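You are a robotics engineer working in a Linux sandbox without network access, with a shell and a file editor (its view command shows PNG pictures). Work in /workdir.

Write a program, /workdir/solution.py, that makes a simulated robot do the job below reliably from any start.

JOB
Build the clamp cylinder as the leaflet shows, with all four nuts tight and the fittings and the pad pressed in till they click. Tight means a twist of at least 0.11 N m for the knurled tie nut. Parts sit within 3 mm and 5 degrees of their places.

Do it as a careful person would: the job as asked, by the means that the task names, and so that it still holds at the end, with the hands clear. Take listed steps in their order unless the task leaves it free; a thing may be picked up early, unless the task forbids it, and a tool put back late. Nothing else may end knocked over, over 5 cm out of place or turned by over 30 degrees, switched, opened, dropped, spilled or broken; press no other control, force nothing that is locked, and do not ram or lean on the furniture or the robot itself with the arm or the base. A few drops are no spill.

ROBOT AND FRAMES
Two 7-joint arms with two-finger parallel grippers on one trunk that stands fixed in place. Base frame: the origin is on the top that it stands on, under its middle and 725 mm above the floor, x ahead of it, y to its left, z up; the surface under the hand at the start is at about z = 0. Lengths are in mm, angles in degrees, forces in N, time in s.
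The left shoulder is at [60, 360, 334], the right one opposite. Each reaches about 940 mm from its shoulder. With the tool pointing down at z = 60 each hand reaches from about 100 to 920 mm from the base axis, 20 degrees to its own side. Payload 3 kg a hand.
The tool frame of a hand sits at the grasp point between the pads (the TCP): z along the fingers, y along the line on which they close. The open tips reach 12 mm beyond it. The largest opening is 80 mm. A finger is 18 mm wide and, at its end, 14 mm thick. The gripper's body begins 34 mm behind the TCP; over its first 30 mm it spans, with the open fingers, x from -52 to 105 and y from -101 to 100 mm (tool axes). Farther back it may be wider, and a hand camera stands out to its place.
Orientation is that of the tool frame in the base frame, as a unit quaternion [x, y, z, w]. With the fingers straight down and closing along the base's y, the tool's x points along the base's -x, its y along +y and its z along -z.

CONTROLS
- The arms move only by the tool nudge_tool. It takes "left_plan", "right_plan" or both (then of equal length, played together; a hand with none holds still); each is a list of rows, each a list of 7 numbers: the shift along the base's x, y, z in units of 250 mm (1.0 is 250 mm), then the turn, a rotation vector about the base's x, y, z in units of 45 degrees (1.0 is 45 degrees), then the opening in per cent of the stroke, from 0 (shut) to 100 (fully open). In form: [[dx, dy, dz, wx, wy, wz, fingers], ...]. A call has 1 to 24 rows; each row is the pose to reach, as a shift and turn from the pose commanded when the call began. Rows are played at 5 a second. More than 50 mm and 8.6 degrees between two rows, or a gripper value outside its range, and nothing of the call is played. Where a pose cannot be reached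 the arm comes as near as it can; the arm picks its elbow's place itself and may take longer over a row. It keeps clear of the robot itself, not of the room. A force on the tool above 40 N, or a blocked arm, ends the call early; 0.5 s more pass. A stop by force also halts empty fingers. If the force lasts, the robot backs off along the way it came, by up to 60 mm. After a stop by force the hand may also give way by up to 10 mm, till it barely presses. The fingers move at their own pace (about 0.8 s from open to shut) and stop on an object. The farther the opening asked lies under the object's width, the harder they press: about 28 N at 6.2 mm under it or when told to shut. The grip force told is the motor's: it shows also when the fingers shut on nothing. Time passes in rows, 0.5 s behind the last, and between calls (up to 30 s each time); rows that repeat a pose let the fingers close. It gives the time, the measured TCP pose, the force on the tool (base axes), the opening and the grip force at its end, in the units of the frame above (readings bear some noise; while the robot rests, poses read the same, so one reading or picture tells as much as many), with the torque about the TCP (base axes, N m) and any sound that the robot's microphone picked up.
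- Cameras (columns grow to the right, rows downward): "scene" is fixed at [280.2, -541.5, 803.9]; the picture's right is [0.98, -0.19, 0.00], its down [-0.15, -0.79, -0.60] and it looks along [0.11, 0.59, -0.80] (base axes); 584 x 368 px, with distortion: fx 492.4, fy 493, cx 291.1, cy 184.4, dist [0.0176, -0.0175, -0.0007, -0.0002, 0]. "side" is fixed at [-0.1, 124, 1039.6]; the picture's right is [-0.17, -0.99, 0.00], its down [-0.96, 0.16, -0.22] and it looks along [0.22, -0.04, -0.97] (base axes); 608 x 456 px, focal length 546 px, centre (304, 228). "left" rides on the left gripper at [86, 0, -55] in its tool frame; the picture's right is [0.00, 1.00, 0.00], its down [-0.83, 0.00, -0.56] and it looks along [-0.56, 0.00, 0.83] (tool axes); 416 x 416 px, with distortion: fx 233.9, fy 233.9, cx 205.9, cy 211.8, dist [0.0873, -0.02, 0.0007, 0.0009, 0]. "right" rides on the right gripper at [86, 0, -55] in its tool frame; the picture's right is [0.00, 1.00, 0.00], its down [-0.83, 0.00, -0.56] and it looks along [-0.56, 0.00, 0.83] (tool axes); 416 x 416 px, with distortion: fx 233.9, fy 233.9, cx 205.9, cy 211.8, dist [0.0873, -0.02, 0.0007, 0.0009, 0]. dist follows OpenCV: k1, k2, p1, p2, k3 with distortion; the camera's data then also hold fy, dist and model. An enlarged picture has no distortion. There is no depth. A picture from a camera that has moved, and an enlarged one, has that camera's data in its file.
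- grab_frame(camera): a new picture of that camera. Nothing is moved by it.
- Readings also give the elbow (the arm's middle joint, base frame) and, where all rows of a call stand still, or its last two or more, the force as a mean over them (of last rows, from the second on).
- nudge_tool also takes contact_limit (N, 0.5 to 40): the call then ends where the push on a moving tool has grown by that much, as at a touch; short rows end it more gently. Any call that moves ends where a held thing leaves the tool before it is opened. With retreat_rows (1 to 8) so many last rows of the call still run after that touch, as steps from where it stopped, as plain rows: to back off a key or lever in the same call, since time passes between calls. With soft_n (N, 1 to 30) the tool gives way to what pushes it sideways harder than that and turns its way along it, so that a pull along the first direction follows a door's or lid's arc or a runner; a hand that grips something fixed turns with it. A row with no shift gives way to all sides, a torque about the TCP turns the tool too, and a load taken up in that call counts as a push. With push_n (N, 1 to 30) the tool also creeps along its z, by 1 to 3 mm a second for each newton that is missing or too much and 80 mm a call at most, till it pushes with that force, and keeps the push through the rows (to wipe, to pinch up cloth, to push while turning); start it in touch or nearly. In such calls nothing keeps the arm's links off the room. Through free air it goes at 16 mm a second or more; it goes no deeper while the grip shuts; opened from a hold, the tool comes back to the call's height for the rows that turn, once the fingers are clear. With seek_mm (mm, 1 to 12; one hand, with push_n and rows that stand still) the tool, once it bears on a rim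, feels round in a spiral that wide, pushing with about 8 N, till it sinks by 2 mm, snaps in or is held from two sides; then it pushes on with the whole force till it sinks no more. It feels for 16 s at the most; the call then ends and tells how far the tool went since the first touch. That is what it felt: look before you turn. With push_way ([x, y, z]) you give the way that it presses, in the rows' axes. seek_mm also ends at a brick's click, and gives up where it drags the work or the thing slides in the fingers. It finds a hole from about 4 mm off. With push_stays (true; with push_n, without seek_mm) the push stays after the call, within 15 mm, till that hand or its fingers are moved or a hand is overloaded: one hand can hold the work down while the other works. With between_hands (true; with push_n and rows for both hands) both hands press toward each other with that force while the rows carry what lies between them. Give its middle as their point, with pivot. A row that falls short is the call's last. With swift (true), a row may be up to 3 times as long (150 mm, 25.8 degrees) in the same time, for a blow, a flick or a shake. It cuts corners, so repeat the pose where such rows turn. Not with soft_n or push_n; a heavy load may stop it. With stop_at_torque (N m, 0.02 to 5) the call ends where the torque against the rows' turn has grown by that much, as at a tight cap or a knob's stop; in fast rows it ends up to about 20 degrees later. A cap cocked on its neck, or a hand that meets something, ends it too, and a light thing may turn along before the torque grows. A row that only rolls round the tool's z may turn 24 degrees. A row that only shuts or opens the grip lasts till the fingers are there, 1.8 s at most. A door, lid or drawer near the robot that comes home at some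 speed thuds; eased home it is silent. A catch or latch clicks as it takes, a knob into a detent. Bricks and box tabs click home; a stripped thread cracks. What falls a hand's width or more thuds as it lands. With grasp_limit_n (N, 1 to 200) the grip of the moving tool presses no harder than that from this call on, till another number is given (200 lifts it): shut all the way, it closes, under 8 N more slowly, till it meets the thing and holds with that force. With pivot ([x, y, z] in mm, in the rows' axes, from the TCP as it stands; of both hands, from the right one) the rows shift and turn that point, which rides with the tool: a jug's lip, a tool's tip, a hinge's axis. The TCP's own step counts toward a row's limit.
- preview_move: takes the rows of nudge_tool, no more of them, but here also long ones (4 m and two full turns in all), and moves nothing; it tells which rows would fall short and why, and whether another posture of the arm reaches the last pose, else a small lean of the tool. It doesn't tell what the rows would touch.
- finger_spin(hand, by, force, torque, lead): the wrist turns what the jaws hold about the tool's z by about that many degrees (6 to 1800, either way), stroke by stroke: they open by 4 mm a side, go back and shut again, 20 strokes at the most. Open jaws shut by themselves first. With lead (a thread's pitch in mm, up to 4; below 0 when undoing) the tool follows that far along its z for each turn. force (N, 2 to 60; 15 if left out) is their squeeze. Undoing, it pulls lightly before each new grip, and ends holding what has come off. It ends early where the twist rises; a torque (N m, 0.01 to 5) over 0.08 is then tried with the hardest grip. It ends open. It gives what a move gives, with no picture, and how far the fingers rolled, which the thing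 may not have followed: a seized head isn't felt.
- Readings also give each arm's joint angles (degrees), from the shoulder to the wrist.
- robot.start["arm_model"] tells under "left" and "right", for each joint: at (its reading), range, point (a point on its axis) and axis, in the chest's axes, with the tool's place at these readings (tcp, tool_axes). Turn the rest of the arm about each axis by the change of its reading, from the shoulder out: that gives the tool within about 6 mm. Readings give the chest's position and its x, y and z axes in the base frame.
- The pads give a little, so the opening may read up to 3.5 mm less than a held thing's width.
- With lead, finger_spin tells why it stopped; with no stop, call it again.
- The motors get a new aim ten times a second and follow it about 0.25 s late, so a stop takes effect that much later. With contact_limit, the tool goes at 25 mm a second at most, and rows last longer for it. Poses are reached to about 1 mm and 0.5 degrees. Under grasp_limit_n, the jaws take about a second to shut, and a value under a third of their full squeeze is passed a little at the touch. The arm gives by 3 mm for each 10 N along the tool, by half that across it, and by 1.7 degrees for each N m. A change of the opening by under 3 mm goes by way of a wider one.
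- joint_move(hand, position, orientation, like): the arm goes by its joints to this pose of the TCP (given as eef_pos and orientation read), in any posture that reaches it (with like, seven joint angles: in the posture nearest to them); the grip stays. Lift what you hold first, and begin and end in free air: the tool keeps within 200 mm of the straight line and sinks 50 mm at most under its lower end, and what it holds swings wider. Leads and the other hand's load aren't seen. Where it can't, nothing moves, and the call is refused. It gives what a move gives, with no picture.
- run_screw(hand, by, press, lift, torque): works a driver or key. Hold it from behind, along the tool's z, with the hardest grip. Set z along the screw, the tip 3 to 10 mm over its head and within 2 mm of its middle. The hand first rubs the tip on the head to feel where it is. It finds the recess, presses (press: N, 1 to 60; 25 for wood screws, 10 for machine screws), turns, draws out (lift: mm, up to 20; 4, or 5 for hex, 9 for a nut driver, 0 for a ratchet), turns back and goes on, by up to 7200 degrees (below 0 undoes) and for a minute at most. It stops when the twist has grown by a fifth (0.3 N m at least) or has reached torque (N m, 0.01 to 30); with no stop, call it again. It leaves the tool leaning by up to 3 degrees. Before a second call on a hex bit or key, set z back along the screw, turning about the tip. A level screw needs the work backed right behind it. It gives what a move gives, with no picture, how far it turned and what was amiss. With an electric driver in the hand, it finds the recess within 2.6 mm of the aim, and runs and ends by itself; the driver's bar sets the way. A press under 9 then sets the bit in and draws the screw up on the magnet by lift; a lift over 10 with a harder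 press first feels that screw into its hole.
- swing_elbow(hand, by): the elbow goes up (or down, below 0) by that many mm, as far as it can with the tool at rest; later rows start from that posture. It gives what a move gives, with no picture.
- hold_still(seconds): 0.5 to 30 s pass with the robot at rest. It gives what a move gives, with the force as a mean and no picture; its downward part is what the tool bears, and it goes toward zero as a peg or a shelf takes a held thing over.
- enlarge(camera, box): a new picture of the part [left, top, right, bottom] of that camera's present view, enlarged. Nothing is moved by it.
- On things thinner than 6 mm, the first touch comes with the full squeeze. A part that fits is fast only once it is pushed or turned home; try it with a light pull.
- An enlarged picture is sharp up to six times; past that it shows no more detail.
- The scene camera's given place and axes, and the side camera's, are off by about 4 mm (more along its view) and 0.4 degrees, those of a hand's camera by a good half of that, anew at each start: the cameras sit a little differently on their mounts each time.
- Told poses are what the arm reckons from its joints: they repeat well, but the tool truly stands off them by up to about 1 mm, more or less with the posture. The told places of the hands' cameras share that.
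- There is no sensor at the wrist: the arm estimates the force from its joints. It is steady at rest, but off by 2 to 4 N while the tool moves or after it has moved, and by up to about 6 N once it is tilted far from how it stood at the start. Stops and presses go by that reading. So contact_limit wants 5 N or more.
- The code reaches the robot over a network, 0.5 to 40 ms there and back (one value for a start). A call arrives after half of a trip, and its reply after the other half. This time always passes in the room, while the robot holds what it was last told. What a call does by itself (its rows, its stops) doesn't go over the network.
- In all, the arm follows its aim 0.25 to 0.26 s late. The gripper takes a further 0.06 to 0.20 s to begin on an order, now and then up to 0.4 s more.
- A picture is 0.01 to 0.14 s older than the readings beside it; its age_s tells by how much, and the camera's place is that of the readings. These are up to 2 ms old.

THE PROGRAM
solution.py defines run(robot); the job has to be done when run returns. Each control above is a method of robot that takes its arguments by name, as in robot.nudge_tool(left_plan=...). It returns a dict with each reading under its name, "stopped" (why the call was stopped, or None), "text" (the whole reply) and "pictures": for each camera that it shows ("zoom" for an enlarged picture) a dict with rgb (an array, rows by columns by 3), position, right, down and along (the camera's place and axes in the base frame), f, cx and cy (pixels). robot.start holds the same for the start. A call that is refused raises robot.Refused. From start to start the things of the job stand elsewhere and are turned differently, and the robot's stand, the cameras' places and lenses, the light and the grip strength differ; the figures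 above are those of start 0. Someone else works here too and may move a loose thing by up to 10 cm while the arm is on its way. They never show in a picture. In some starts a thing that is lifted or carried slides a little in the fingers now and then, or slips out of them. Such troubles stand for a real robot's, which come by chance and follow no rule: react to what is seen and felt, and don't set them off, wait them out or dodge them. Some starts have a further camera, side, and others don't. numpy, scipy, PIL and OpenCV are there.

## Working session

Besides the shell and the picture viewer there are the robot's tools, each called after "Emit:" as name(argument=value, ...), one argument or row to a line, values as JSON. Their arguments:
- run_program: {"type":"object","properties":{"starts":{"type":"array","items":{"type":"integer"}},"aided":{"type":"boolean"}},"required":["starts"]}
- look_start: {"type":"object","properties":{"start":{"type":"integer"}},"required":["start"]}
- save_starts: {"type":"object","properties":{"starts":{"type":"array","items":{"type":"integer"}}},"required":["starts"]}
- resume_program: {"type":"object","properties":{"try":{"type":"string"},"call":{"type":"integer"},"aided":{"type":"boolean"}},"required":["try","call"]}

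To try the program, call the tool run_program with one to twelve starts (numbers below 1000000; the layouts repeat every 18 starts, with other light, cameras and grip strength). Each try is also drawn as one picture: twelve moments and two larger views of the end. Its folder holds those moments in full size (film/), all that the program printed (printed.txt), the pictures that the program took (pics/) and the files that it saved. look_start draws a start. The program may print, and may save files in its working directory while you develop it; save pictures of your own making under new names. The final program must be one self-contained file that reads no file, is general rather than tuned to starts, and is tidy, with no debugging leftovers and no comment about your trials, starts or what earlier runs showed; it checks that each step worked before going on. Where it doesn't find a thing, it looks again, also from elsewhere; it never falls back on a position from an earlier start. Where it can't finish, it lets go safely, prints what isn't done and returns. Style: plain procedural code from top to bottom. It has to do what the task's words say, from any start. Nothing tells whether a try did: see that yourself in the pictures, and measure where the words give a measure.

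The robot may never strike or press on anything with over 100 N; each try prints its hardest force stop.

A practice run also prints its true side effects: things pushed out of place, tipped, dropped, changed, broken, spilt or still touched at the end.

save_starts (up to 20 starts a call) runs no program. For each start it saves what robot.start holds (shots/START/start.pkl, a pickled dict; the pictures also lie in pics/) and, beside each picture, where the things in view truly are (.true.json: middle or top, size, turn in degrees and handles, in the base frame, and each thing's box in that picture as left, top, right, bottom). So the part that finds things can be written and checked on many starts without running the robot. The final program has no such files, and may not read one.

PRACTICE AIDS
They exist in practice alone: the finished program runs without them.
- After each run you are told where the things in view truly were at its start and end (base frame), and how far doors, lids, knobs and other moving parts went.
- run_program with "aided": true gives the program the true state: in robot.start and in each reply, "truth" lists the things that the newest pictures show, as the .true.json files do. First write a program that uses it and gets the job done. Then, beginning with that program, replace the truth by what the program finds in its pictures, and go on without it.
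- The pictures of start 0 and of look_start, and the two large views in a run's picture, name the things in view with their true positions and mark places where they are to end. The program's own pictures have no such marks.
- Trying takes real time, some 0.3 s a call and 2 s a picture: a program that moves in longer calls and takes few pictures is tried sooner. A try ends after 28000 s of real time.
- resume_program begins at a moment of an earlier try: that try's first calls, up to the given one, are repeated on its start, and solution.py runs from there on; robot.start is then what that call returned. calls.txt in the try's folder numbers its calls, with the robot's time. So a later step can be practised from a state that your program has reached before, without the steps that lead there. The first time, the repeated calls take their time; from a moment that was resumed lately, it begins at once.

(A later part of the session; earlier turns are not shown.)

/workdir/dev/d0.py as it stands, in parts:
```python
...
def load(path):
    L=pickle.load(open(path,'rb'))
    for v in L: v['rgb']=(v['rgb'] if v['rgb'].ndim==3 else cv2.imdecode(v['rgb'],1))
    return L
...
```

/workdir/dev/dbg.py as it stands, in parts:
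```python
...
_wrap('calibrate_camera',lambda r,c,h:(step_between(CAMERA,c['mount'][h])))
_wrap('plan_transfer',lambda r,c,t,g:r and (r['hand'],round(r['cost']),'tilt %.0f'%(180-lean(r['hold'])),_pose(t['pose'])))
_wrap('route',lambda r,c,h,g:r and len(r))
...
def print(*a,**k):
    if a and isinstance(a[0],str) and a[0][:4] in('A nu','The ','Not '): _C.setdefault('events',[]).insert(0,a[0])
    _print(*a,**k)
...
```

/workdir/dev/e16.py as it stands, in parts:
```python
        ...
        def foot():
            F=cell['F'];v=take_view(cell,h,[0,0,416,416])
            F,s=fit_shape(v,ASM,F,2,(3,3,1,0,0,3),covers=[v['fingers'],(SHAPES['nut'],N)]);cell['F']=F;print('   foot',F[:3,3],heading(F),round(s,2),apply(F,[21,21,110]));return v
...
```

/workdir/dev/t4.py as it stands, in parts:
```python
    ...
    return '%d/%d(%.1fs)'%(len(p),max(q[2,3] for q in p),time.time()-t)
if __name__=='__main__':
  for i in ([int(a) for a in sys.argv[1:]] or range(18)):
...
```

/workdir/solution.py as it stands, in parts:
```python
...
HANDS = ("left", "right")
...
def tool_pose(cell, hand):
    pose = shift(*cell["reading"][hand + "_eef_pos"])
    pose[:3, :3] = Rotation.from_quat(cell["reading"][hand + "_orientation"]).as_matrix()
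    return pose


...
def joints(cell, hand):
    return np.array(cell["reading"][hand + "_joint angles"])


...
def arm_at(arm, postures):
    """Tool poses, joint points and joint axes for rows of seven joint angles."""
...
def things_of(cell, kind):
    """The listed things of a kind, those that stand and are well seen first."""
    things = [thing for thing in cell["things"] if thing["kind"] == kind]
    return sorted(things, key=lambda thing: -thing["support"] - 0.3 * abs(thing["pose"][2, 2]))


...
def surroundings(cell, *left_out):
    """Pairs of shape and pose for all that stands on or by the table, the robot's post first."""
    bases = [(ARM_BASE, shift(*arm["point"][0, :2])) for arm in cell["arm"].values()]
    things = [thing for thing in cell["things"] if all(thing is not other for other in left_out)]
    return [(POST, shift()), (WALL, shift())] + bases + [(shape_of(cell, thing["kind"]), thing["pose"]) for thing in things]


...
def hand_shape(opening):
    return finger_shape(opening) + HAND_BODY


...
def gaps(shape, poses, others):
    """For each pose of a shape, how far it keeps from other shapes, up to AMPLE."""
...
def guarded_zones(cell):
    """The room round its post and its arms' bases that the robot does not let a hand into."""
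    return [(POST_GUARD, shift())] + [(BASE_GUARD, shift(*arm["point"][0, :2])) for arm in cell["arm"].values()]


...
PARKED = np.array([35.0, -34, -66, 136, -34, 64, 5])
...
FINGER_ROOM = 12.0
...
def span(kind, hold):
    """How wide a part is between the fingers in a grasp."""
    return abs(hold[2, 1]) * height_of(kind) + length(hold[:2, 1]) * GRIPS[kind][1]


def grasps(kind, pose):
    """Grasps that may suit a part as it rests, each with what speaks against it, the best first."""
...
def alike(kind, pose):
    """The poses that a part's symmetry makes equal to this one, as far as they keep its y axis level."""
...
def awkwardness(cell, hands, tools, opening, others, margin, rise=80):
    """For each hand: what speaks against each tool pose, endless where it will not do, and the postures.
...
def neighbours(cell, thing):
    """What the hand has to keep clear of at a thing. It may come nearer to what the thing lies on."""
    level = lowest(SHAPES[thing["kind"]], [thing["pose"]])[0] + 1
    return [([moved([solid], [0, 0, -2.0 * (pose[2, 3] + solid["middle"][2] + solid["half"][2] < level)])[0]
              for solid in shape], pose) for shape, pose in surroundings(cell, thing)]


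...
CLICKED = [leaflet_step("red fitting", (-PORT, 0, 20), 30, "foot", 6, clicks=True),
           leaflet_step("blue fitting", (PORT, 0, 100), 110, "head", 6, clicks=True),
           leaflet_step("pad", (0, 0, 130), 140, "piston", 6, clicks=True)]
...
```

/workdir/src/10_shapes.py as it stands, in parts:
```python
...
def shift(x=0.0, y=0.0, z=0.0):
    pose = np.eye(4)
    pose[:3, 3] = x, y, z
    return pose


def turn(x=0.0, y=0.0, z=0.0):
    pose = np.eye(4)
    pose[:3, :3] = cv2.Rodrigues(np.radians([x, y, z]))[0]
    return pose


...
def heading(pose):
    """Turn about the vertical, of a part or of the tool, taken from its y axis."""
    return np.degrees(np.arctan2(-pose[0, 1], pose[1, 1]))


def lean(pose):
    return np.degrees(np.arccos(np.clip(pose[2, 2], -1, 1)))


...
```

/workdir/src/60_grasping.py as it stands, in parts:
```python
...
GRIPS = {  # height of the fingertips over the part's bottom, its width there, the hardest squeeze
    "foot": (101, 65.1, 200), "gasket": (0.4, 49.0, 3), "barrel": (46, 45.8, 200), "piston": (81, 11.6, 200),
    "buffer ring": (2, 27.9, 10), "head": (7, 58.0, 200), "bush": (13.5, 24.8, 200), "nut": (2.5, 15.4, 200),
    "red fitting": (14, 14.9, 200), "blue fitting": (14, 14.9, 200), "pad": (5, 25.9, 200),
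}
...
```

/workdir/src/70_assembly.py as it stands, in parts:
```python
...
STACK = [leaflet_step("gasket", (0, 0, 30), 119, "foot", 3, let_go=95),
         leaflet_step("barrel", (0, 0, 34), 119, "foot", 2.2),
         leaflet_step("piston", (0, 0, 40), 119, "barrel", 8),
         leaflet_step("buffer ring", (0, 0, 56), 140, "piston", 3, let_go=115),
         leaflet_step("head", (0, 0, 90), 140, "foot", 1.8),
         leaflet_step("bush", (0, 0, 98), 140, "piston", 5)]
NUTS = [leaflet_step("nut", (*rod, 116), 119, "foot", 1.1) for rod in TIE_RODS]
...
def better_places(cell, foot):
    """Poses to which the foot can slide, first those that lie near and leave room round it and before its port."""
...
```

```bash
cd /workdir && cat src/60_grasping.py src/62_searching.py
```

```text
# ---------------------------------------------------------------- choosing a grasp

GRIPS = {  # height of the fingertips over the part's bottom, its width there, the hardest squeeze
    "foot": (101, 65.1, 200), "gasket": (0.4, 49.0, 3), "barrel": (46, 45.8, 200), "piston": (81, 11.6, 200),
    "buffer ring": (2, 27.9, 10), "head": (7, 58.0, 200), "bush": (13.5, 24.8, 200), "nut": (2.5, 15.4, 200),
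    "red fitting": (14, 14.9, 200), "blue fitting": (14, 14.9, 200), "pad": (5, 25.9, 200),
}
FINGER_ROOM = 12.0
ASKEW = 30.0  # a small part on its side that is gripped this far askew turns straight in the fingers


def grasp(kind, tilt, aside=0.0):
    """The tool's pose in a part's frame, tilted from the part's axis and set aside from it toward the wrist."""
    slant = np.radians(tilt)
    height = GRIPS[kind][0] + 4 + 3 * abs(np.cos(slant)) + 5 * abs(np.sin(slant))
    if abs(tilt) > 100:
        height = height_of(kind) - 15
    return shift(np.sign(tilt) * aside, 0, height) @ pointing_down(0, tilt) @ shift(z=-5)


def span(kind, hold):
    """How wide a part is between the fingers in a grasp."""
    return abs(hold[2, 1]) * height_of(kind) + length(hold[:2, 1]) * GRIPS[kind][1]


def grasps(kind, pose):
    """Grasps that may suit a part as it rests, each with what speaks against it, the best first."""
    if kind == "nut" and lean(pose) > 135:
        return [(end_for_end(kind) @ hold, cost) for hold, cost in grasps(kind, pose @ end_for_end(kind))]
    (depth, thickness, _), height = GRIPS[kind], height_of(kind)
    if lean(pose) < 45 or lean(pose) > 135 and kind in RINGS:
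        holds = [(grasp(kind, tilt), abs(tilt) / 5 + (tilt / 25) ** 2 + 2 * (tilt < 0))
                 for tilt in (0, 12, -12, 24, -21, -28, 33, 42, 48, 56)]
        holds += [(shift(z=rise) @ grasp(kind, tilt, aside), 18 + aside ** 2 / 2)
                  for tilt, rise in ((-30.5, 0), (51.5, 2.5)) for aside in (1.5, 4, 6, 8)
                  if depth + rise + aside * np.tan(np.radians(abs(tilt))) < height - 3]
        if kind == "gasket" and pose[2, 3] > 6:
            holds = [(shift(z=rise) @ hold, cost + extra) for hold, cost in holds for rise, extra in ((-3, 0), (0.6, 30))]
    elif lean(pose) < 135:
        aside = 12 if kind == "head" else max(0, 13 - thickness / 2)
        rises = {"piston": (-50, -35), "barrel": (-16, 0)}.get(kind, (0, 0.42 * (height - depth)))
        holds = [(shift(z=rise) @ grasp(kind, tilt, aside * (abs(tilt) != 90)), abs(tilt) / 20 + extra)
                 for tilt in (-26, -41, -44, -51, -70, 70, -90, 90, 110, 131) for rise, extra in zip(rises, (0, 6))]
        if kind != "head" and height + FINGER_ROOM < OPEN:
            holds += [(shift(max(0, 14 - thickness / 2), aside, height / 2) @ turn(y=-90) @ turn(z=spin), 25 + abs(aside))
                      for aside in (0, 5, -5) for spin in (90, -90)]
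    else:
        holds = [(grasp(kind, -131, 12 if kind == "head" else 5), 0), (grasp(kind, 180), 0)]
    sites = [(shift(), 0)]
    if 45 < lean(pose) < 135 and height < 35:
        sites += [(shift(z=height / 2) @ turn(x=askew) @ shift(z=-height / 2), 50) for askew in (ASKEW, -ASKEW)]
    if kind == "head":
        sites = [(shift(x, y) @ turn(z=90 * (y != 0) + flip), abs(x) / 4 + abs(y) / 1.5)
                 for x, y in ((0, 0), (16, 0), (-16, 0), (0, 23), (0, -23)) for flip in (0, 180)]
    if kind == "foot":
        sites = [(turn(z=spin), 0) for spin in (45, 135, 225, 315)]
    holds = [(site @ hold, cost + extra) for hold, cost in holds for site, extra in sites]
    return sorted(((hold, cost) for hold, cost in holds
                   if gaps(hand_shape(span(kind, hold) + FINGER_ROOM), [hold], [(SHAPES[kind], shift())])[0] > 1),
                  key=lambda pair: pair[1])


def alike(kind, pose):
    """The poses that a part's symmetry makes equal to this one, as far as they keep its y axis level."""
    if not SHAPES[kind][0]["round"]:
        return [pose]
    level = np.degrees(np.arctan2(pose[2, 1], pose[2, 0]))
    spins = range(0, 360, 10) if abs(pose[2, 2]) > 0.7 else (level, level + 180)
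    flips = [shift(), end_for_end(kind)] if kind in RINGS else [shift()]
    return [pose @ turn(z=spin) @ flip for spin in spins for flip in flips]


def awkwardness(cell, hands, tools, opening, others, margin, rise=80):
    """For each hand: what speaks against each tool pose, endless where it will not do, and the postures.

    The hand has to keep margin from other things, there and on its way up by rise.
    """
    tools, shape = np.array(tools), hand_shape(opening)
    raised = shift(z=rise) @ tools
    fit = (tools[:, 2, 2] < -0.4) & (lowest(shape, tools) > 1)
    tightness, result = np.zeros(len(tools)), {}
    for height in np.unique(rise * np.array([0, 0.05, 0.35, 0.67, 1])):
        if fit.any():
            free = gaps(shape, shift(z=height) @ tools[fit], others)
            tightness[fit] += (35 if height else 10) * (1 / np.maximum(free, 1) - 1 / AMPLE)
            fit[fit] = free > margin
    for hand in hands:
        cost, postures = np.full(len(tools), np.inf), np.zeros((len(tools), 7))
        if fit.any():
            parked, both = arm_obstacles(cell, other_hand(hand), PARKED), np.vstack([tools[fit], raised[fit]])
            angles, spare = postures_for(cell["arm"][hand], both)
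            room = np.minimum(room_for_arm(cell, hand, angles, others[1:] + parked), gaps(shape, both, parked))
            leeway, from_post = gaps(shape, both, guarded_zones(cell)), room_for_arm(cell, hand, angles, others[:1])
            strain = 50 / np.maximum(spare, 3) + 100 / np.maximum(room, 8) + np.maximum(abs(angles[:, 4]) - 50, 0) / 8
            strain += 3 * np.maximum(12 - leeway, 0) + 15 * np.maximum(2 - leeway, 0) + 0.4 * np.maximum(35 - from_post, 0)
            strain[(spare < 3) | (room < 8) | (leeway < -4) | (from_post < -25)] = np.inf
            cost[fit] = strain.reshape(2, -1).max(axis=0) + tightness[fit]
            postures[fit] = angles[:fit.sum()]
        for failed in (pose for whose, pose in cell["unreached"] if whose == hand):
            apart = length(np.array([step_between(failed, tool) for tool in tools]) * [1, 1, 0, 1, 1, 1])
            cost += 40 * (apart < 28) + 30 * (apart < 2)
        result[hand] = cost, postures
    return result


def neighbours(cell, thing):
    """What the hand has to keep clear of at a thing. It may come nearer to what the thing lies on."""
    level = lowest(SHAPES[thing["kind"]], [thing["pose"]])[0] + 1
    return [([moved([solid], [0, 0, -2.0 * (pose[2, 3] + solid["middle"][2] + solid["half"][2] < level)])[0]
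              for solid in shape], pose) for shape, pose in surroundings(cell, thing)]


def can_be_gripped(cell, kind, pose, others, margin):
    poses = np.array(alike(kind, pose))
    return any(cost.min() < 55 for hold, _ in grasps(kind, pose) for cost, _ in
               awkwardness(cell, HANDS, poses @ hold, span(kind, hold) + FINGER_ROOM, others, margin).values())


def plan_transfer(cell, thing, goals):
    """The best hand and grasp to take a thing to one of the goal poses, or None."""
    kind, others = thing["kind"], neighbours(cell, thing)
    starts, goals = np.array(alike(kind, thing["pose"])), np.array(goals)
    best = {"cost": np.inf}
    for hold, cost in grasps(kind, thing["pose"]):
        if cost + 5 > best["cost"]:
            break
        opening = span(kind, hold) + FINGER_ROOM
        picks = awkwardness(cell, HANDS, starts @ hold, opening, others, 2.5)
        hands = [hand for hand in HANDS if cost + picks[hand][0].min() < best["cost"]]
        places = awkwardness(cell, hands, goals @ hold, opening, others, 1.0) if hands else {}
        for hand in hands:
            (pick, first), (place, second) = picks[hand], places[hand]
            when_shut = gaps(finger_shape(span(kind, hold))[:2], starts @ hold, others)
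            pick = pick + np.where(when_shut > 1, 12 / np.maximum(when_shut, 1), np.inf)
            total = (pick + abs(first - joints(cell, hand)).max(axis=1) / 80)[:, None] + place
            total += cost + 3 * is_parked(cell, hand) + abs(first[:, None] - second).max(axis=2) / 80
            i, j = np.unravel_index(total.argmin(), total.shape)
            if total[i, j] < best["cost"]:
                best = {"cost": total[i, j], "hand": hand, "hold": hold, "start": starts[i], "goal": goals[j]}
    return best if "hand" in best else None


def best_goal(cell, hand, goals):
    """Of several poses for the part in a hand, the index of the one that is easiest to reach, or None."""
    held = cell["held"][hand]
    tools = [pose @ inverse(held["pose"]) for pose in goals]
    opening = span(held["kind"], inverse(held["pose"])) + FINGER_ROOM
    cost, postures = awkwardness(cell, [hand], tools, opening, surroundings(cell), 0.3)[hand]
    cost += abs(postures - joints(cell, hand)).max(axis=1) / 80
    return cost.argmin() if np.isfinite(cost).any() else None


def free_places(cell, kind, slant, *left_out):
    """Poses for setting a part down at a slant where there is much room and both hands reach."""
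    spots = np.array([(x, y, 10.0) for x in range(220, 461, 30) for y in range(-210, 211, 30)])
    room = np.min([distance_to(shape, pose, spots) for shape, pose in surroundings(cell, *left_out)], axis=0)
    for other, last in cell["last seen"].items():
        if is_missing(cell, other):
            room = np.minimum(room, length(spots[:, :2] - last[:2, 3]) - 80)
    merit, chosen = np.minimum(room, 110) - 0.15 * abs(spots[:, 1]), []
    for spot in spots[np.argsort(-merit)][:np.sum(merit > merit.max() - 45)]:
        if all(length(spot - other) > 80 for other in chosen):
            chosen.append(spot)
    poses = alike(kind, on_table(kind, slant)) if 45 < slant < 135 else [on_table(kind, slant)]
    return [shift(*spot[:2]) @ turn(z=yaw) @ pose for spot in chosen[:5] for yaw in range(0, 360, 20) for pose in poses]


# ---------------------------------------------------------------- searching

LOOKOUTS = [("left", 470, 300, 390, 0, 34), ("right", 470, -200, 390, 0, 34), ("right", 560, -20, 380, 0, 12),
            ("right", 330, -30, 260, 0, 25), ("left", 370, 470, 330, 0, 25), ("right", 520, -330, 330, -30, 5),
            ("left", 330, 170, 260, -40, 10), ("right", 380, -150, 240, 60, 5)]


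def look_over(cell, spot):
    """Takes the better placed hand to where its camera looks down on a spot, and returns that hand."""
    angles = np.array(list(itertools.product(range(0, 360, 15), (18, 0, -20))))
    tools = [shift(*spot[:2]) @ pointing_down(*pair) @ shift(*-apply(CAMERA, [0, 0, 280])) for pair in angles]
    choices = []
    for hand, (cost, postures) in awkwardness(cell, HANDS, tools, OPEN, surroundings(cell), 10, 0).items():
        cost += abs(postures - joints(cell, hand)).max(axis=1) / 20 + 10 * is_parked(cell, hand) - angles[:, 1]
        choices.append((cost.min() + 100 * bool(cell["held"][hand]), hand, cost.argmin()))
    cost, hand, index = min(choices)
    if np.isinf(cost):
        raise Setback("no hand can look there")
    take_over(cell, hand)
    travel(cell, hand, tools[index])
    return hand


def go_to_lookout(cell, lookout):
    hand, x, y, z, yaw, tilt = lookout
    if length(tool_pose(cell, other_hand(hand))[:2, 3] - [x, y]) < 450 or cell["built"]:
        take_over(cell, hand)
    travel(cell, hand, shift(x, y, z) @ pointing_down(yaw, tilt))
    return hand


def search(cell, found, wanted=None):
    """Looks where the wanted kind was last seen, over the whole table and all round the foot, till found() holds."""
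    stations = [(look_over, cell["last seen"][wanted][:3, 3])] if wanted in cell["last seen"] else []
    stations += [(go_to_lookout, lookout) for lookout in LOOKOUTS]
    stations += [(look_over, spot) for foot in things_of(cell, "foot")
                 for spot in apply(foot["pose"], [(0, 90, 0), (120, 0, 0), (0, -90, 0), (-120, 0, 0)])]
    for go, station in stations:
        if found():
            return True
        try:
            scan(cell, go(cell, station), wanted=wanted)
        except Setback:
            continue
    return found()


def find(cell, kind):
    """The best seen thing of a kind. If one of that kind is missing, it is searched for first."""
    def found():
        return sum(thing["support"] > CLEARLY_SEEN for thing in things_of(cell, kind)) >= loose_count(cell, kind)

    if is_missing(cell, kind):
        search(cell, found, kind)
    if not things_of(cell, kind):
        raise NotDone(f"the {kind} is nowhere to be seen")
    return things_of(cell, kind)[0]
```

```bash
cd /workdir && for r in 040_start140 035_start122 041_start138 035_start120; do echo == $r; grep -h "is_workable\|add_part\|plan_transfer\|!!" runs/$r/printed.txt | cut -c1-130 | grep -A3 "is_workable\|buffer\|red fit" | head -24; done; ls runs/040_start140/*.pkl runs/041_start138/*.pkl | tr '\n' ' '; python3 - <<'E'
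import json,glob
import numpy as np
exec(open('/workdir/solution.py').read())
np.set_printoptions(precision=0,suppress=True)
def tool(f):
    j=json.load(open(f))
    return j
fs=sorted(glob.glob('/workdir/runs/048_start158/pics/*.json'))
print(len(fs),tool(fs[-1]))
for f in fs[-42:]:
    j=tool(f);print(f[-14:-10],np.array(j['position']),np.round(j['right'],2).tolist(),end=' | ')
E
```

```text
== 040_start140
   5.4   is_workable (False, '[310.9 282.5   0. ] h3 l0') (3.1s)
   5.4   is_workable (False, '[340. 280.   0.] h28 l0') (6.6s)
   5.4   is_workable (False, '[360. 260.   0.] h3 l0') (9.8s)
   5.4   is_workable (False, '[360. 260.   0.] h-47 l0') (10.3s)
   5.4   is_workable (False, '[360. 300.   0.] h53 l0') (10.0s)
   5.4   is_workable (False, '[300. 260.   0.] h28 l0') (8.9s)
   5.4   is_workable (False, '[380. 280.   0.] h28 l0') (7.4s)
   5.4   is_workable (True, '[380. 280.   0.] h-22 l0') (5.7s)
   5.4   plan_transfer ('right', 10, 'tilt 0', '[310.9 282.5   0. ] h3 l0') (2.3s)
  78.7 add_part ========== gasket call 48 real 222
  78.7   plan_transfer ('right', 22, 'tilt 12', '[302.8 391.4  12. ] h0 l0') (2.8s)
--
 178.2 add_part ========== buffer ring call 121 real 365
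 178.2   plan_transfer ('right', 103, 'tilt 30', '[167.5 312.9   0. ] h0 l0') (1.2s)
 194.3 !! SLIDE [ 4.8 -0.2 -3.  -0.  23.7  0. ]
 194.3 !! Setback in line_up: the part has tipped in the fingers
 194.3 add_part ========== buffer ring call 134 real 389
 204.9   plan_transfer ('right', 18, 'tilt 0', '[ 390.1 -181.3    0. ] h-3 l0') (1.4s)
 227.4 add_part ========== head call 164 real 444
 227.4   plan_transfer ('right', 58, 'tilt 0', '[110.8 108.   -0. ] h140 l0') (4.3s)
--
 769.1 add_part ========== red fitting call 491 real 1489
 769.1   plan_transfer ('right', 98, 'tilt 30', '[101.2 197.    0. ] h-0 l0') (4.0s)
 810.0 add_part ========== blue fitting call 515 real 1558
== 035_start122
   5.8   is_workable (False, '[311.8 286.5   0. ] h3 l0') (3.3s)
   5.8   is_workable (False, '[340. 280.   0.] h28 l0') (7.4s)
   5.8   is_workable (False, '[360. 260.   0.] h3 l0') (5.6s)
   5.8   is_workable (False, '[360. 300.   0.] h53 l0') (10.0s)
   5.8   is_workable (False, '[360. 260.   0.] h-47 l0') (11.7s)
   5.8   is_workable (False, '[300. 260.   0.] h28 l0') (6.1s)
   5.8   is_workable (False, '[380. 280.   0.] h28 l0') (11.1s)
   5.8   is_workable (True, '[380. 280.   0.] h-22 l0') (6.6s)
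   5.8   plan_transfer ('right', 10, 'tilt 0', '[311.8 286.5   0. ] h3 l0') (4.4s)
 102.3 add_part ========== gasket call 50 real 367
 102.3   plan_transfer ('right', 22, 'tilt 12', '[303.1 395.5  12. ] h0 l0') (1.7s)
--
 197.7 add_part ========== buffer ring call 120 real 547
 197.7   plan_transfer ('right', 112, 'tilt 30', '[168.  316.6   0. ] h1 l0') (1.5s)
 217.4 !! SLIDE [ -3.3   0.1   1.9  -0.  -15.4   0. ]
 227.5 add_part ========== head call 146 real 606
--
 752.3 add_part ========== red fitting call 460 real 1641
 752.3   plan_transfer ('right', 107, 'tilt 30', '[102.7 200.9   0. ] h1 l0') (3.2s)
 786.1 add_part ========== blue fitting call 482 real 1697
 786.1   plan_transfer ('right', 24, 'tilt 33', '[174.2 236.    0. ] h-0 l0') (2.9s)
== 041_start138
  48.9   is_workable (False, '[149.6 -86.1   0. ] h10 l0') (2.2s)
  48.9   is_workable (True, '[200. -80.   0.] h85 l0') (20.0s)
  48.9   plan_transfer ('left', 23, 'tilt 12', '[149.6 -86.1   0. ] h10 l0') (9.0s)
  99.7 add_part ========== gasket call 60 real 364
  99.7   plan_transfer ('left', 23, 'tilt 12', '[361.4 209.7  12. ] h0 l0') (4.1s)
--
 177.6 add_part ========== buffer ring call 123 real 542
 177.6   plan_transfer ('right', 26, 'tilt 24', '[178. 235.   0.] h0 l0') (2.7s)
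 213.0 add_part ========== head call 146 real 592
 213.0   plan_transfer ('right', 25, 'tilt 33', '[302.5 -95.6  -0. ] h-6 l0') (2.8s)
--
 779.0 add_part ========== red fitting call 473 real 1859
 779.0   plan_transfer ('left', 53, 'tilt 42', '[221.9  30.2   0. ] h-1 l0') (4.0s)
 813.1 add_part ========== blue fitting call 498 real 1923
 813.1   plan_transfer ('left', 21, 'tilt 12', '[394.7  58.7   0. ] h-3 l0') (3.0s)
== 035_start120
  49.8   is_workable (False, '[151.2 -84.8   0. ] h10 l0') (1.7s)
  49.8   is_workable (True, '[ 200. -100.    0.] h110 l0') (11.3s)
  49.8   plan_transfer ('left', 26, 'tilt 24', '[151.2 -84.8   0. ] h10 l0') (11.4s)
  97.8 add_part ========== gasket call 62 real 259
  97.8   plan_transfer ('left', 35, 'tilt 0', '[361.3 208.6   2. ] h0 l0') (2.6s)
--
 232.9 add_part ========== buffer ring call 159 real 601
 232.9   plan_transfer ('right', 27, 'tilt 33', '[179.8 236.    0. ] h-0 l0') (2.6s)
 269.2 add_part ========== head call 183 real 652
 269.2   plan_transfer ('left', 26, 'tilt 0', '[303.8 -94.6  -0. ] h-6 l0') (3.8s)
--
 825.3 add_part ========== red fitting call 506 real 1771
 825.3   plan_transfer ('left', 37, 'tilt 42', '[223.4  31.4   0. ] h-1 l0') (3.0s)
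 854.3 add_part ========== blue fitting call 526 real 1817
 854.3   plan_transfer ('left', 22, 'tilt 12', '[396.   59.6   0. ] h0 l0') (2.6s)
runs/040_start140/cell_121.pkl runs/040_start140/cell_134.pkl runs/040_start140/cell_164.pkl runs/040_start140/cell_186.pkl runs/040_start140/cell_197.pkl runs/040_start140/cell_221.pkl runs/040_start140/cell_242.pkl runs/040_start140/cell_283.pkl runs/040_start140/cell_30.pkl runs/040_start140/cell_303.pkl runs/040_start140/cell_361.pkl runs/040_start140/cell_381.pkl runs/040_start140/cell_422.pkl runs/040_start140/cell_444.pkl runs/040_start140/cell_48.pkl runs/040_start140/cell_491.pkl runs/040_start140/cell_515.pkl runs/040_start140/cell_537.pkl runs/040_start140/cell_71.pkl runs/040_start140/cell_96.pkl runs/040_start140/log.pkl runs/041_start138/cell_102.pkl runs/041_start138/cell_123.pkl runs/041_start138/cell_146.pkl runs/041_start138/cell_168.pkl runs/041_start138/cell_194.pkl runs/041_start138/cell_216.pkl runs/041_start138/cell_263.pkl runs/041_start138/cell_286.pkl runs/041_start138/cell_337.pkl runs/041_start138/cell_361.pkl runs/041_start138/cell_40.pkl runs/041_start138/cell_406.pkl runs/041_start138/cell_426.pkl runs/041_start138/cell_473.pkl runs/041_start138/cell_498.pkl runs/041_start138/cell_520.pkl runs/041_start138/cell_60.pkl runs/041_start138/cell_81.pkl runs/041_start138/log.pkl 96 {'position': [244.7, 232.3, 100.4], 'right': [-0.7318, -0.6816, 0.0002], 'down': [-0.2897, 0.3113, 0.9051], 'along': [-0.617, 0.6623, -0.4252], 'f': 1135.6, 'cx': 212.5, 'cy': 518.0, 'age_s': 0.113}
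/104 [287. 258. 298.] [-0.06, 1.0, 0.0] | /106 [289. 256. 256.] [-0.07, 1.0, -0.0] | /113 [288. 258. 241.] [-0.06, 1.0, 0.0] | /114 [288. 258. 241.] [-0.06, 1.0, 0.0] | /122 [246. 128. 227.] [-0.51, 0.86, 0.0] | /123 [246. 128. 227.] [-0.51, 0.86, 0.0] | /125 [244. 128. 173.] [-0.51, 0.86, 0.0] | /128 [243. 127. 147.] [-0.51, 0.86, -0.01] | /132 [275. 258. 316.] [-0.06, 1.0, -0.01] | /133 [275. 258. 316.] [-0.06, 1.0, -0.01] | /135 [273. 258. 274.] [-0.06, 1.0, -0.01] | /142 [273. 258. 231.] [-0.06, 1.0, -0.0] | /143 [273. 258. 231.] [-0.06, 1.0, -0.0] | /147 [256. 244.  99.] [-0.64, -0.77, -0.0] | /148 [256. 244.  98.] [-0.64, -0.77, -0.0] | /156 [242. 228.  98.] [-0.76, -0.65, -0.0] | /157 [242. 229.  98.] [-0.76, -0.65, -0.0] | /158 [242. 229.  98.] [-0.76, -0.65, -0.0] | /166 [253. 244.  98.] [-0.64, -0.77, 0.0] | /167 [253. 245.  98.] [-0.64, -0.77, 0.0] | /168 [253. 244.  98.] [-0.64, -0.77, 0.0] | /176 [252. 245.  98.] [-0.64, -0.77, 0.0] | /177 [252. 245.  98.] [-0.64, -0.77, 0.0] | /184 [243. 230. 100.] [-0.75, -0.66, 0.01] | /185 [243. 230. 100.] [-0.75, -0.66, 0.01] | /186 [243. 231. 100.] [-0.75, -0.66, 0.01] | /194 [253. 244.  98.] [-0.64, -0.77, 0.0] | /195 [253. 244.  98.] [-0.63, -0.77, 0.0] | /213 [251. 245.  98.] [-0.64, -0.77, -0.0] | /214 [251. 245.  98.] [-0.64, -0.77, -0.0] | /222 [254. 242. 100.] [-0.64, -0.77, 0.0] | /223 [254. 242. 100.] [-0.64, -0.77, 0.0] | /224 [255. 242. 100.] [-0.64, -0.77, 0.0] | /232 [243. 231. 100.] [-0.74, -0.67, -0.0] | /233 [243. 231. 100.] [-0.74, -0.67, -0.0] | /234 [244. 232. 100.] [-0.74, -0.67, -0.0] | /245 [255. 243.  98.] [-0.64, -0.77, -0.0] | /246 [255. 243.  98.] [-0.64, -0.77, -0.0] | /247 [255. 243.  98.] [-0.64, -0.77, -0.0] | /254 [244. 232. 100.] [-0.73, -0.68, 0.0] | /255 [244. 232. 100.] [-0.73, -0.68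, 0.0] | /256 [245. 232. 100.] [-0.73, -0.68, 0.0] | 
```

View /workdir/runs/048_start156/film.png

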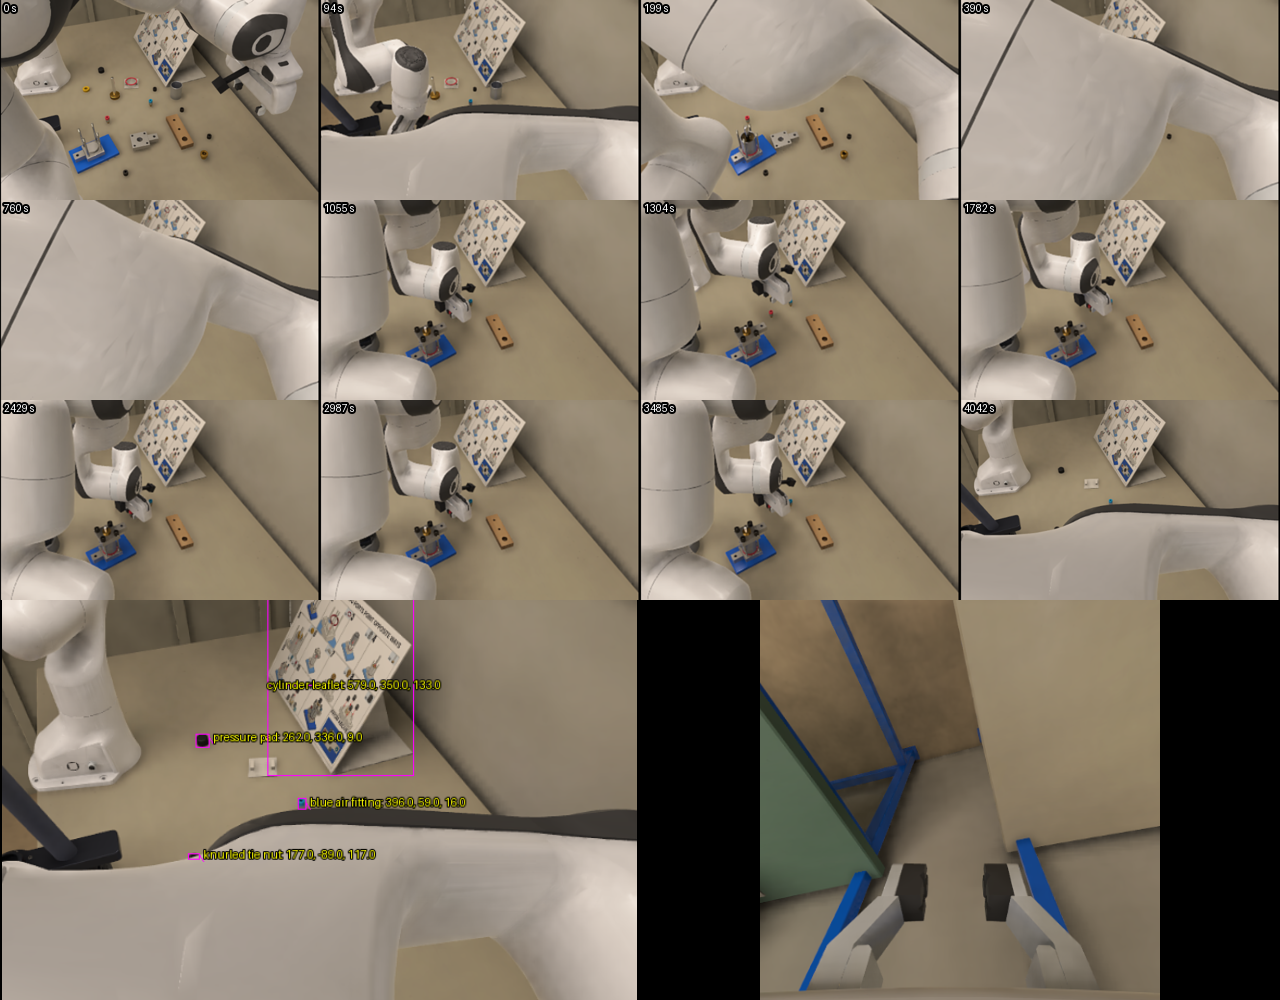

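```bash
cd /workdir && awk '$1>=178 && $1<=192' runs/040_start140/printed.txt | grep "#" | cut -c1-150;  awk '$1>=197 && $1<=212' runs/035_start122/printed.txt | grep "#" | cut -c1-150; grep -n "^def surroundings" -A14 solution.py; grep -n "^def shape_of" -A10 solution.py; grep -n '"foot":' -A5 src/10_shapes.py; grep -n '"head":' -A3 src/10_shapes.py; cat > dev/t24.py <<'E'
import pickle,time
exec(open('/workdir/solution.py').read())
np.set_printoptions(precision=1,suppress=True,linewidth=200)
def load(p):
    cell=pickle.load(open('/workdir/runs/'+p,'rb'));r={}
    for h in HANDS:
        T=arm_at(cell['arm'][h],PARKED[None])[0][0]
        r.update({h+'_eef_pos':T[:3,3],h+'_orientation':Rotation.from_matrix(T[:3,:3]).as_quat(),h+'_joint angles':PARKED,h+'_width':80})
    cell['reading']=r;return cell
def best(cell,kind,pose,others,margin=3):
    poses=np.array(alike(kind,pose))
    return min(cost.min() for hold,_ in grasps(kind,pose) for cost,_ in awkwardness(cell,HANDS,poses@hold,span(kind,hold)+FINGER_ROOM,others,margin).values())
if __name__=='__main__':
    cell=load('040_start140/cell_121.pkl');foot=things_of(cell,'foot')[0];ring=things_of(cell,'buffer ring')[0]
    for P in (foot['pose'],shift(360,261)@turn(z=3)):
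      foot['pose']=P
      for hold,c in grasps('buffer ring',ring['pose']):
        T=np.array(alike('buffer ring',ring['pose']))@hold
        for h,(cost,post) in awkwardness(cell,HANDS,T,40,neighbours(cell,ring),2.5).items():
            for i in np.where(np.isfinite(cost))[0]: print(h,'tilt %.0f'%(180-lean(hold)),round(c),round(cost[i]),T[i][:3,1].round(2).tolist(),post[i],'lee',gaps(hand_shape(40),[T[i],shift(z=80)@T[i]],guarded_zones(cell)),'free',gaps(hand_shape(40),[T[i]],neighbours(cell,ring)))
      print()
    cell=load('041_start138/cell_473.pkl');foot=things_of(cell,'foot')[0]
    for x,y,a in ((200,-100,10),(202,-105,13),(200,-100,5),(205,-100,10),(200,-95,10),(200,-80,85),(200,-100,110)):
        foot['pose']=shift(x,y)@turn(z=a);t=time.time()
        print(x,y,a,best(cell,'red fitting',foot['pose']@shift(*CLICKED[0]['at']),surroundings(cell,*things_of(cell,'red fitting'))),time.time()-t)
E
python3 dev/t24.py
```

```text
 178.2    #119 r nudge 3  [380.3, 278.2, 177.3] F [0.8, -0.8, -1.5] w 23.6 0.1 [60 38  4 85 -3 56 -2]  
 183.0    #122 r nudge 14  [178.0, 309.8, 94.6] F [0.5, -2.8, -0.9] w 39.6 0.0 [ 40  49  39  98   2  40 -93]  
 184.9    #123 r joint 0  [176.8, 309.7, 95.6] F [2.4, -2.5, -1.7] w 39.6 0.0 [  75   41   -1   96   43   49 -116]  
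 186.8    #126 r nudge 6  [177.1, 310.1, 31.8] F [1.3, -2.0, 0.1] w 39.6 0.1 [  73   48    1   92   43   45 -118]  
 188.3    #128 r nudge 4 {'contact_limit': 8} [178.0, 310.4, 15.6] F [0.7, -2.6, 2.7] w 39.6 0.5 [  74   50    0   91   45   44 -120]  
 190.2    #129 r nudge 2  [177.4, 310.4, 15.5] F [0.9, -2.8, 1.3] w 26.6 7.2 [  74   50    0   91   45   44 -120]  
 191.3    #131 r nudge 3  [177.7, 311.1, 45.1] F [0.9, -1.1, -3.2] w 26.6 7.0 [  74   47    0   93   44   46 -118]  
 197.7    #118 r nudge 3  [379.3, 281.0, 176.6] F [0.8, 0.9, -1.1] w 23.6 0.2 [60 39  3 84 -3 56 -3]  
 203.4    #121 r nudge 16  [178.2, 313.6, 96.0] F [0.5, 0.6, 1.1] w 39.6 0.1 [ 42  49  37  96   4  41 -95]  
 205.2    #122 r joint 0  [178.0, 313.8, 95.8] F [-0.6, -2.0, -0.3] w 39.6 0.1 [  75   41   -1   94   42   50 -116]  
 209.7    #128 r nudge 6  [178.5, 312.2, 31.8] F [0.8, -0.8, 2.6] w 39.6 0.1 [  74   49    1   92   43   45 -119]  
 211.2    #130 r nudge 4 {'contact_limit': 8} [178.5, 312.3, 15.4] F [1.7, -0.8, 4.3] w 39.6 0.0 [  73   51    1   91   43   44 -119]  
811:def surroundings(cell, *left_out):
812-    """Pairs of shape and pose for all that stands on or by the table, the robot's post first."""
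813-    bases = [(ARM_BASE, shift(*arm["point"][0, :2])) for arm in cell["arm"].values()]
814-    things = [thing for thing in cell["things"] if all(thing is not other for other in left_out)]
815-    return [(POST, shift()), (WALL, shift())] + bases + [(shape_of(cell, thing["kind"]), thing["pose"]) for thing in things]
816-
817-
818-def accounted_for(cell, view, spot, colour, on_stands):
819-    """Whether the ray to a patch meets the hand or something known. With on_stands, these count by their colour only."""
820-    stands = [thing for thing in cell["things"] if on_stands and thing["kind"] in STANDS]
821-    known = [([solid for solid in shape_of(cell, thing["kind"]) if solid["colour"] == colour], thing["pose"])
822-             for thing in stands] + view["hand"] + view["load"] + surroundings(cell, *stands)
823-    ray = spot + np.linspace(-0.03, 0.9, 200)[:, None] * (eye_of(view) - spot)
824-    return any(distance_to([dict(solid, bore=0) for solid in shape], pose, ray).min() < 4 for shape, pose in known)
825-
805:def shape_of(cell, kind):
806-    """A kind's shape; that of the foot takes in the parts built onto it."""
807-    built = cell["built"] if kind == "foot" else []
808-    return SHAPES[kind] + [solid for part in built for solid in moved(SHAPES[part["kind"]], part["at"])]
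809-
810-
811-def surroundings(cell, *left_out):
812-    """Pairs of shape and pose for all that stands on or by the table, the robot's post first."""
813-    bases = [(ARM_BASE, shift(*arm["point"][0, :2])) for arm in cell["arm"].values()]
814-    things = [thing for thing in cell["things"] if all(thing is not other for other in left_out)]
815-    return [(POST, shift()), (WALL, shift())] + bases + [(shape_of(cell, thing["kind"]), thing["pose"]) for thing in things]
104:    "foot": [block((-70, 70), (-45, 45), (0, 12), "blue", 1.0),
105-             block((-62, -29), (-12, 12), (12, 30), "metal", 0.6, [(-PORT, 0, 4.5)]),
106-             block((-29, 29), (-29, 29), (12, 30), "metal", 1.2),
107-             cylinder(19.3, 30, 40, "metal", bevel=1.2)]
108-            + [cylinder(2.85, 30, 119, "metal", bevel=1.0, at=rod) for rod in TIE_RODS],
109-    "gasket": [cylinder(24.5, 0, 4, "red", bore=20.5)],
--
234:    slants = {"foot": [], "fitting block": [], "gasket": [], "piston": [99.1], "bush": [74, 90, 180],
235-              "head": [90, 180], "red fitting": [90, 180], "blue fitting": [90, 180]}
236-    return [on_table(kind, slant) for slant in [0] + slants.get(kind, [90])]
237-
238-
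239-def in_sight(points, eye, covers):
113:    "head": [block((-29, 29), (-29, 29), (4, 19.8), "metal", 0.6,
114-                   [(0, 0, 9.65)] + [(*rod, 3.75) for rod in TIE_RODS]),
115-             block((29, 62), (-12, 12), (4, 19.8), "metal", 0.6, [(PORT, 0, 4.5)]),
116-             cylinder(19.3, 0, 4, "metal", bore=9.65)],
--
235:              "head": [90, 180], "red fitting": [90, 180], "blue fitting": [90, 180]}
236-    return [on_table(kind, slant) for slant in [0] + slants.get(kind, [90])]
237-
238-
right tilt 30 26 151 [-0.64, -0.77, 0.0] [  78.    47.7    0.    98.8   58.3   31.8 -112.4] lee [-3.7  5.8] free [6.3]
right tilt 30 26 124 [-0.5, -0.87, 0.0] [  76.5   48.9    0.    95.8   52.    38.2 -116.3] lee [-2.3 10.2] free [2.6]
right tilt 30 26 111 [-0.34, -0.94, 0.0] [  75.4   50.6    0.    91.9   46.    44.6 -120.3] lee [-1.8 11.2] free [4.1]
right tilt 30 26 137 [-0.17, -0.99, 0.0] [  74.6   52.7    0.    87.2   40.5   51.1 -124.6] lee [-3.4  7.1] free [9.3]
right tilt 30 36 135 [-0.76, -0.64, 0.0] [  79.6   46.8    0.   101.2   65.    25.6 -108.9] lee [-2.6  2.7] free [13.1]
right tilt 30 36 116 [-0.64, -0.77, 0.0] [  77.8   47.6    0.    99.    58.3   31.9 -112.6] lee [-1.8  7.8] free [4.6]
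right tilt 30 36 87 [-0.5, -0.87, 0.0] [  76.3   48.9    0.    95.9   51.9   38.2 -116.5] lee [-0.3 12.2] free [2.6]
right tilt 30 36 74 [-0.34, -0.94, 0.0] [  75.2   50.6    0.    91.9   45.9   44.7 -120.4] lee [ 0.2 13.2] free [5.1]
right tilt 30 36 102 [-0.17, -0.99, 0.0] [  74.4   52.7    0.    87.1   40.4   51.2 -124.7] lee [-1.5  9.1] free [7.6]
right tilt 30 36 120 [0.0, -1.0, 0.0] [  74.    55.3    0.    81.7   35.2   57.8 -129.2] lee [-2.5  3.9] free [10.]
right tilt 30 36 130 [0.18, -0.98, 0.0] [  74.    58.1    0.    75.6   30.4   64.3 -134. ] lee [-2.8 -1. ] free [8.6]
right tilt 30 50 101 [-0.76, -0.64, 0.0] [  79.5   46.7    0.   101.4   65.1   25.6 -109.2] lee [-0.8  4.6] free [11.4]
right tilt 30 50 81 [-0.64, -0.77, 0.0] [  77.7   47.5    0.    99.2   58.4   31.9 -112.9] lee [0.2 9.8] free [3.1]
right tilt 30 50 50 [-0.5, -0.87, 0.0] [  76.1   48.8    0.    96.    51.9   38.3 -116.6] lee [ 1.7 14.2] free [2.6]
right tilt 30 50 39 [-0.34, -0.94, 0.0] [  75.    50.6    0.    91.9   45.9   44.8 -120.6] lee [ 2.2 15.2] free [6.2]
right tilt 30 50 68 [-0.17, -0.99, 0.0] [  74.2   52.8    0.    87.1   40.3   51.3 -124.7] lee [ 0.5 11.1] free [5.9]
right tilt 30 50 87 [0.0, -1.0, 0.0] [  73.8   55.4    0.    81.5   35.1   57.9 -129.2] lee [-0.6  5.9] free [8.2]
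right tilt 30 50 99 [0.18, -0.98, 0.0] [  73.8   58.3    0.    75.3   30.3   64.5 -134. ] lee [-1.2  0.9] free [7.5]

right tilt 30 26 151 [-0.64, -0.77, 0.0] [  78.    47.7    0.    98.8   58.3   31.8 -112.4] lee [-3.7  5.8] free [6.3]
right tilt 30 36 135 [-0.76, -0.64, 0.0] [  79.6   46.8    0.   101.2   65.    25.6 -108.9] lee [-2.6  2.7] free [13.1]
right tilt 30 36 116 [-0.64, -0.77, 0.0] [  77.8   47.6    0.    99.    58.3   31.9 -112.6] lee [-1.8  7.8] free [4.6]
right tilt 30 36 130 [0.18, -0.98, 0.0] [  74.    58.1    0.    75.6   30.4   64.3 -134. ] lee [-2.8 -1. ] free [8.6]
right tilt 30 50 101 [-0.76, -0.64, 0.0] [  79.5   46.7    0.   101.4   65.1   25.6 -109.2] lee [-0.8  4.6] free [11.4]
right tilt 30 50 82 [-0.64, -0.77, 0.0] [  77.7   47.5    0.    99.2   58.4   31.9 -112.9] lee [0.2 9.8] free [3.1]
right tilt 30 50 99 [0.18, -0.98, 0.0] [  73.8   58.3    0.    75.3   30.3   64.5 -134. ] lee [-1.2  0.9] free [7.5]

200 -100 10 inf 1.0307505130767822
202 -105 13 inf 1.2554075717926025
200 -100 5 inf 1.0439338684082031
205 -100 10 inf 1.1109495162963867
200 -95 10 inf 0.9389438629150391
200 -80 85 16.718059395354956 1.3565161228179932
200 -100 110 10.514096964773294 1.3632206916809082
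```

```bash
cd /workdir && cat > dev/t25.py <<'E'
exec(open('/workdir/dev/t24.py').read().split("if __name__")[0])
cell=load('041_start138/cell_40.pkl');foot=things_of(cell,'foot')[0]
for built in (STACK,STACK+NUTS):
  for x,y,a in ((200,-100,10),(202,-105,13)):
    f=dict(foot,pose=shift(x,y)@turn(z=a));late=dict(cell,built=built,things=[t for t in cell['things'] if t['kind'] not in GRIPS]+[f])
    print(len(built),x,y,a,[best(late,s['kind'],f['pose']@shift(*s['at']),surroundings(late)) for s in CLICKED])
print([(p[0,3],p[1,3],round(heading(p))) for p in itertools.islice(better_places(cell,foot),8)])
import json,glob
for f in sorted(glob.glob('/workdir/runs/048_start156/pics/0[3-7]*.json')):
    j=json.load(open(f));print(f[-13:-10],np.array(j['position']),np.round(j['right'],2).tolist(),end=' | ')
E
python3 dev/t25.py; sed -n 30,70p runs/048_start156/calls.txt | awk '{printf "%s@%s:%s ",$1,$2,substr($4,1,3)} END{print ""}'; ls runs/048_start170/film; cat runs/048_start170/calls.txt | awk 'NF>4' | head
```

```text
6 200 -100 10 [np.float64(inf), np.float64(7.568646274582401), np.float64(6.240648204921188)]
6 202 -105 13 [np.float64(inf), np.float64(7.565287469950327), np.float64(6.241337875045482)]
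10 200 -100 10 [np.float64(inf), np.float64(8.11184785352227), np.float64(6.575955934863147)]
10 202 -105 13 [np.float64(inf), np.float64(8.13363330565104), np.float64(6.548669761894704)]
[(np.float64(200.0), np.float64(-80.0), 85), (np.float64(200.0), np.float64(-80.0), -90)]
030 [ 429.5 -199.7  482.9] [-0.0, 1.0, -0.0] | 031 [ 429.5 -199.7  482.9] [-0.0, 1.0, -0.0] | 032 [ 429.5 -199.7  482.9] [-0.0, 1.0, -0.0] | 033 [ 429.5 -199.7  483. ] [-0.0, 1.0, -0.0] | 035 [ 429.5 -199.7  482.9] [-0.0, 1.0, -0.0] | 036 [ 429.5 -199.7  482.9] [-0.0, 1.0, -0.0] | 037 [ 429.5 -199.7  482.9] [-0.0, 1.0, -0.0] | 039 [ 429.5 -199.7  482.9] [-0.0, 1.0, -0.0] | 040 [ 429.5 -199.7  482.9] [-0.0, 1.0, -0.0] | 041 [ 429.5 -199.7  482.9] [-0.0, 1.0, -0.0] | 042 [ 429.5 -199.7  482.9] [-0.0, 1.0, -0.0] | 043 [ 429.5 -199.7  482.9] [-0.0, 1.0, -0.0] | 044 [ 429.5 -199.7  482.9] [-0.0, 1.0, -0.0] | 049 [486.4 -20.  450.8] [-0.0, 1.0, 0.0] | 050 [486.4 -19.9 450.5] [-0.0, 1.0, 0.0] | 051 [486.4 -20.  450.4] [-0.0, 1.0, 0.0] | 061 [ 90.4 -45.2 265.2] [0.56, 0.83, 0.0] | 062 [ 90.4 -45.2 265.2] [0.56, 0.83, 0.0] | 063 [ 90.4 -45.2 265.1] [0.56, 0.83, 0.0] | 064 [ 90.4 -45.2 265.2] [0.56, 0.83, 0.0] | 066 [ 91.8 -41.8 210. ] [0.57, 0.82, -0.0] | 076 [ 146.8 -125.6  254.3] [-0.65, 0.76, 0.0] | 077 [ 146.9 -125.7  254.3] [-0.65, 0.76, 0.0] | 078 [ 146.7 -125.7  254.1] [-0.65, 0.76, 0.0] | 30@33.1:enl 31@37.5:enl 32@41.9:enl 33@42.5:enl 34@43.8:enl 35@45.0:enl 36@45.1:enl 37@45.3:enl 38@45.9:enl 39@48.8:nud 40@51.0:joi 41@52.6:nud 42@52.7:enl 43@53.0:enl 44@55.3:enl 45@75.1:nud 46@77.9:joi 47@80.7:joi 48@85.3:nud 49@88.1:joi 50@88.1:enl 51@88.3:enl 52@89.5:enl 53@89.8:enl 54@91.4:nud 55@91.4:enl 56@93.5:nud 57@94.7:nud 58@95.8:nud 59@101.1:nud 60@102.3:nud 61@103.6:nud 62@105.3:nud 63@105.3:enl 64@105.5:enl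 65@107.3:enl 66@112.3:nud 67@112.3:enl 68@112.5:enl 69@114.8:enl 70@115.5:enl 
00_0s.png
01_39s.png
02_73s.png
03_115s.png
04_167s.png
05_234s.png
06_345s.png
07_484s.png
08_672s.png
09_791s.png
10_926s.png
11_1053s.png
```

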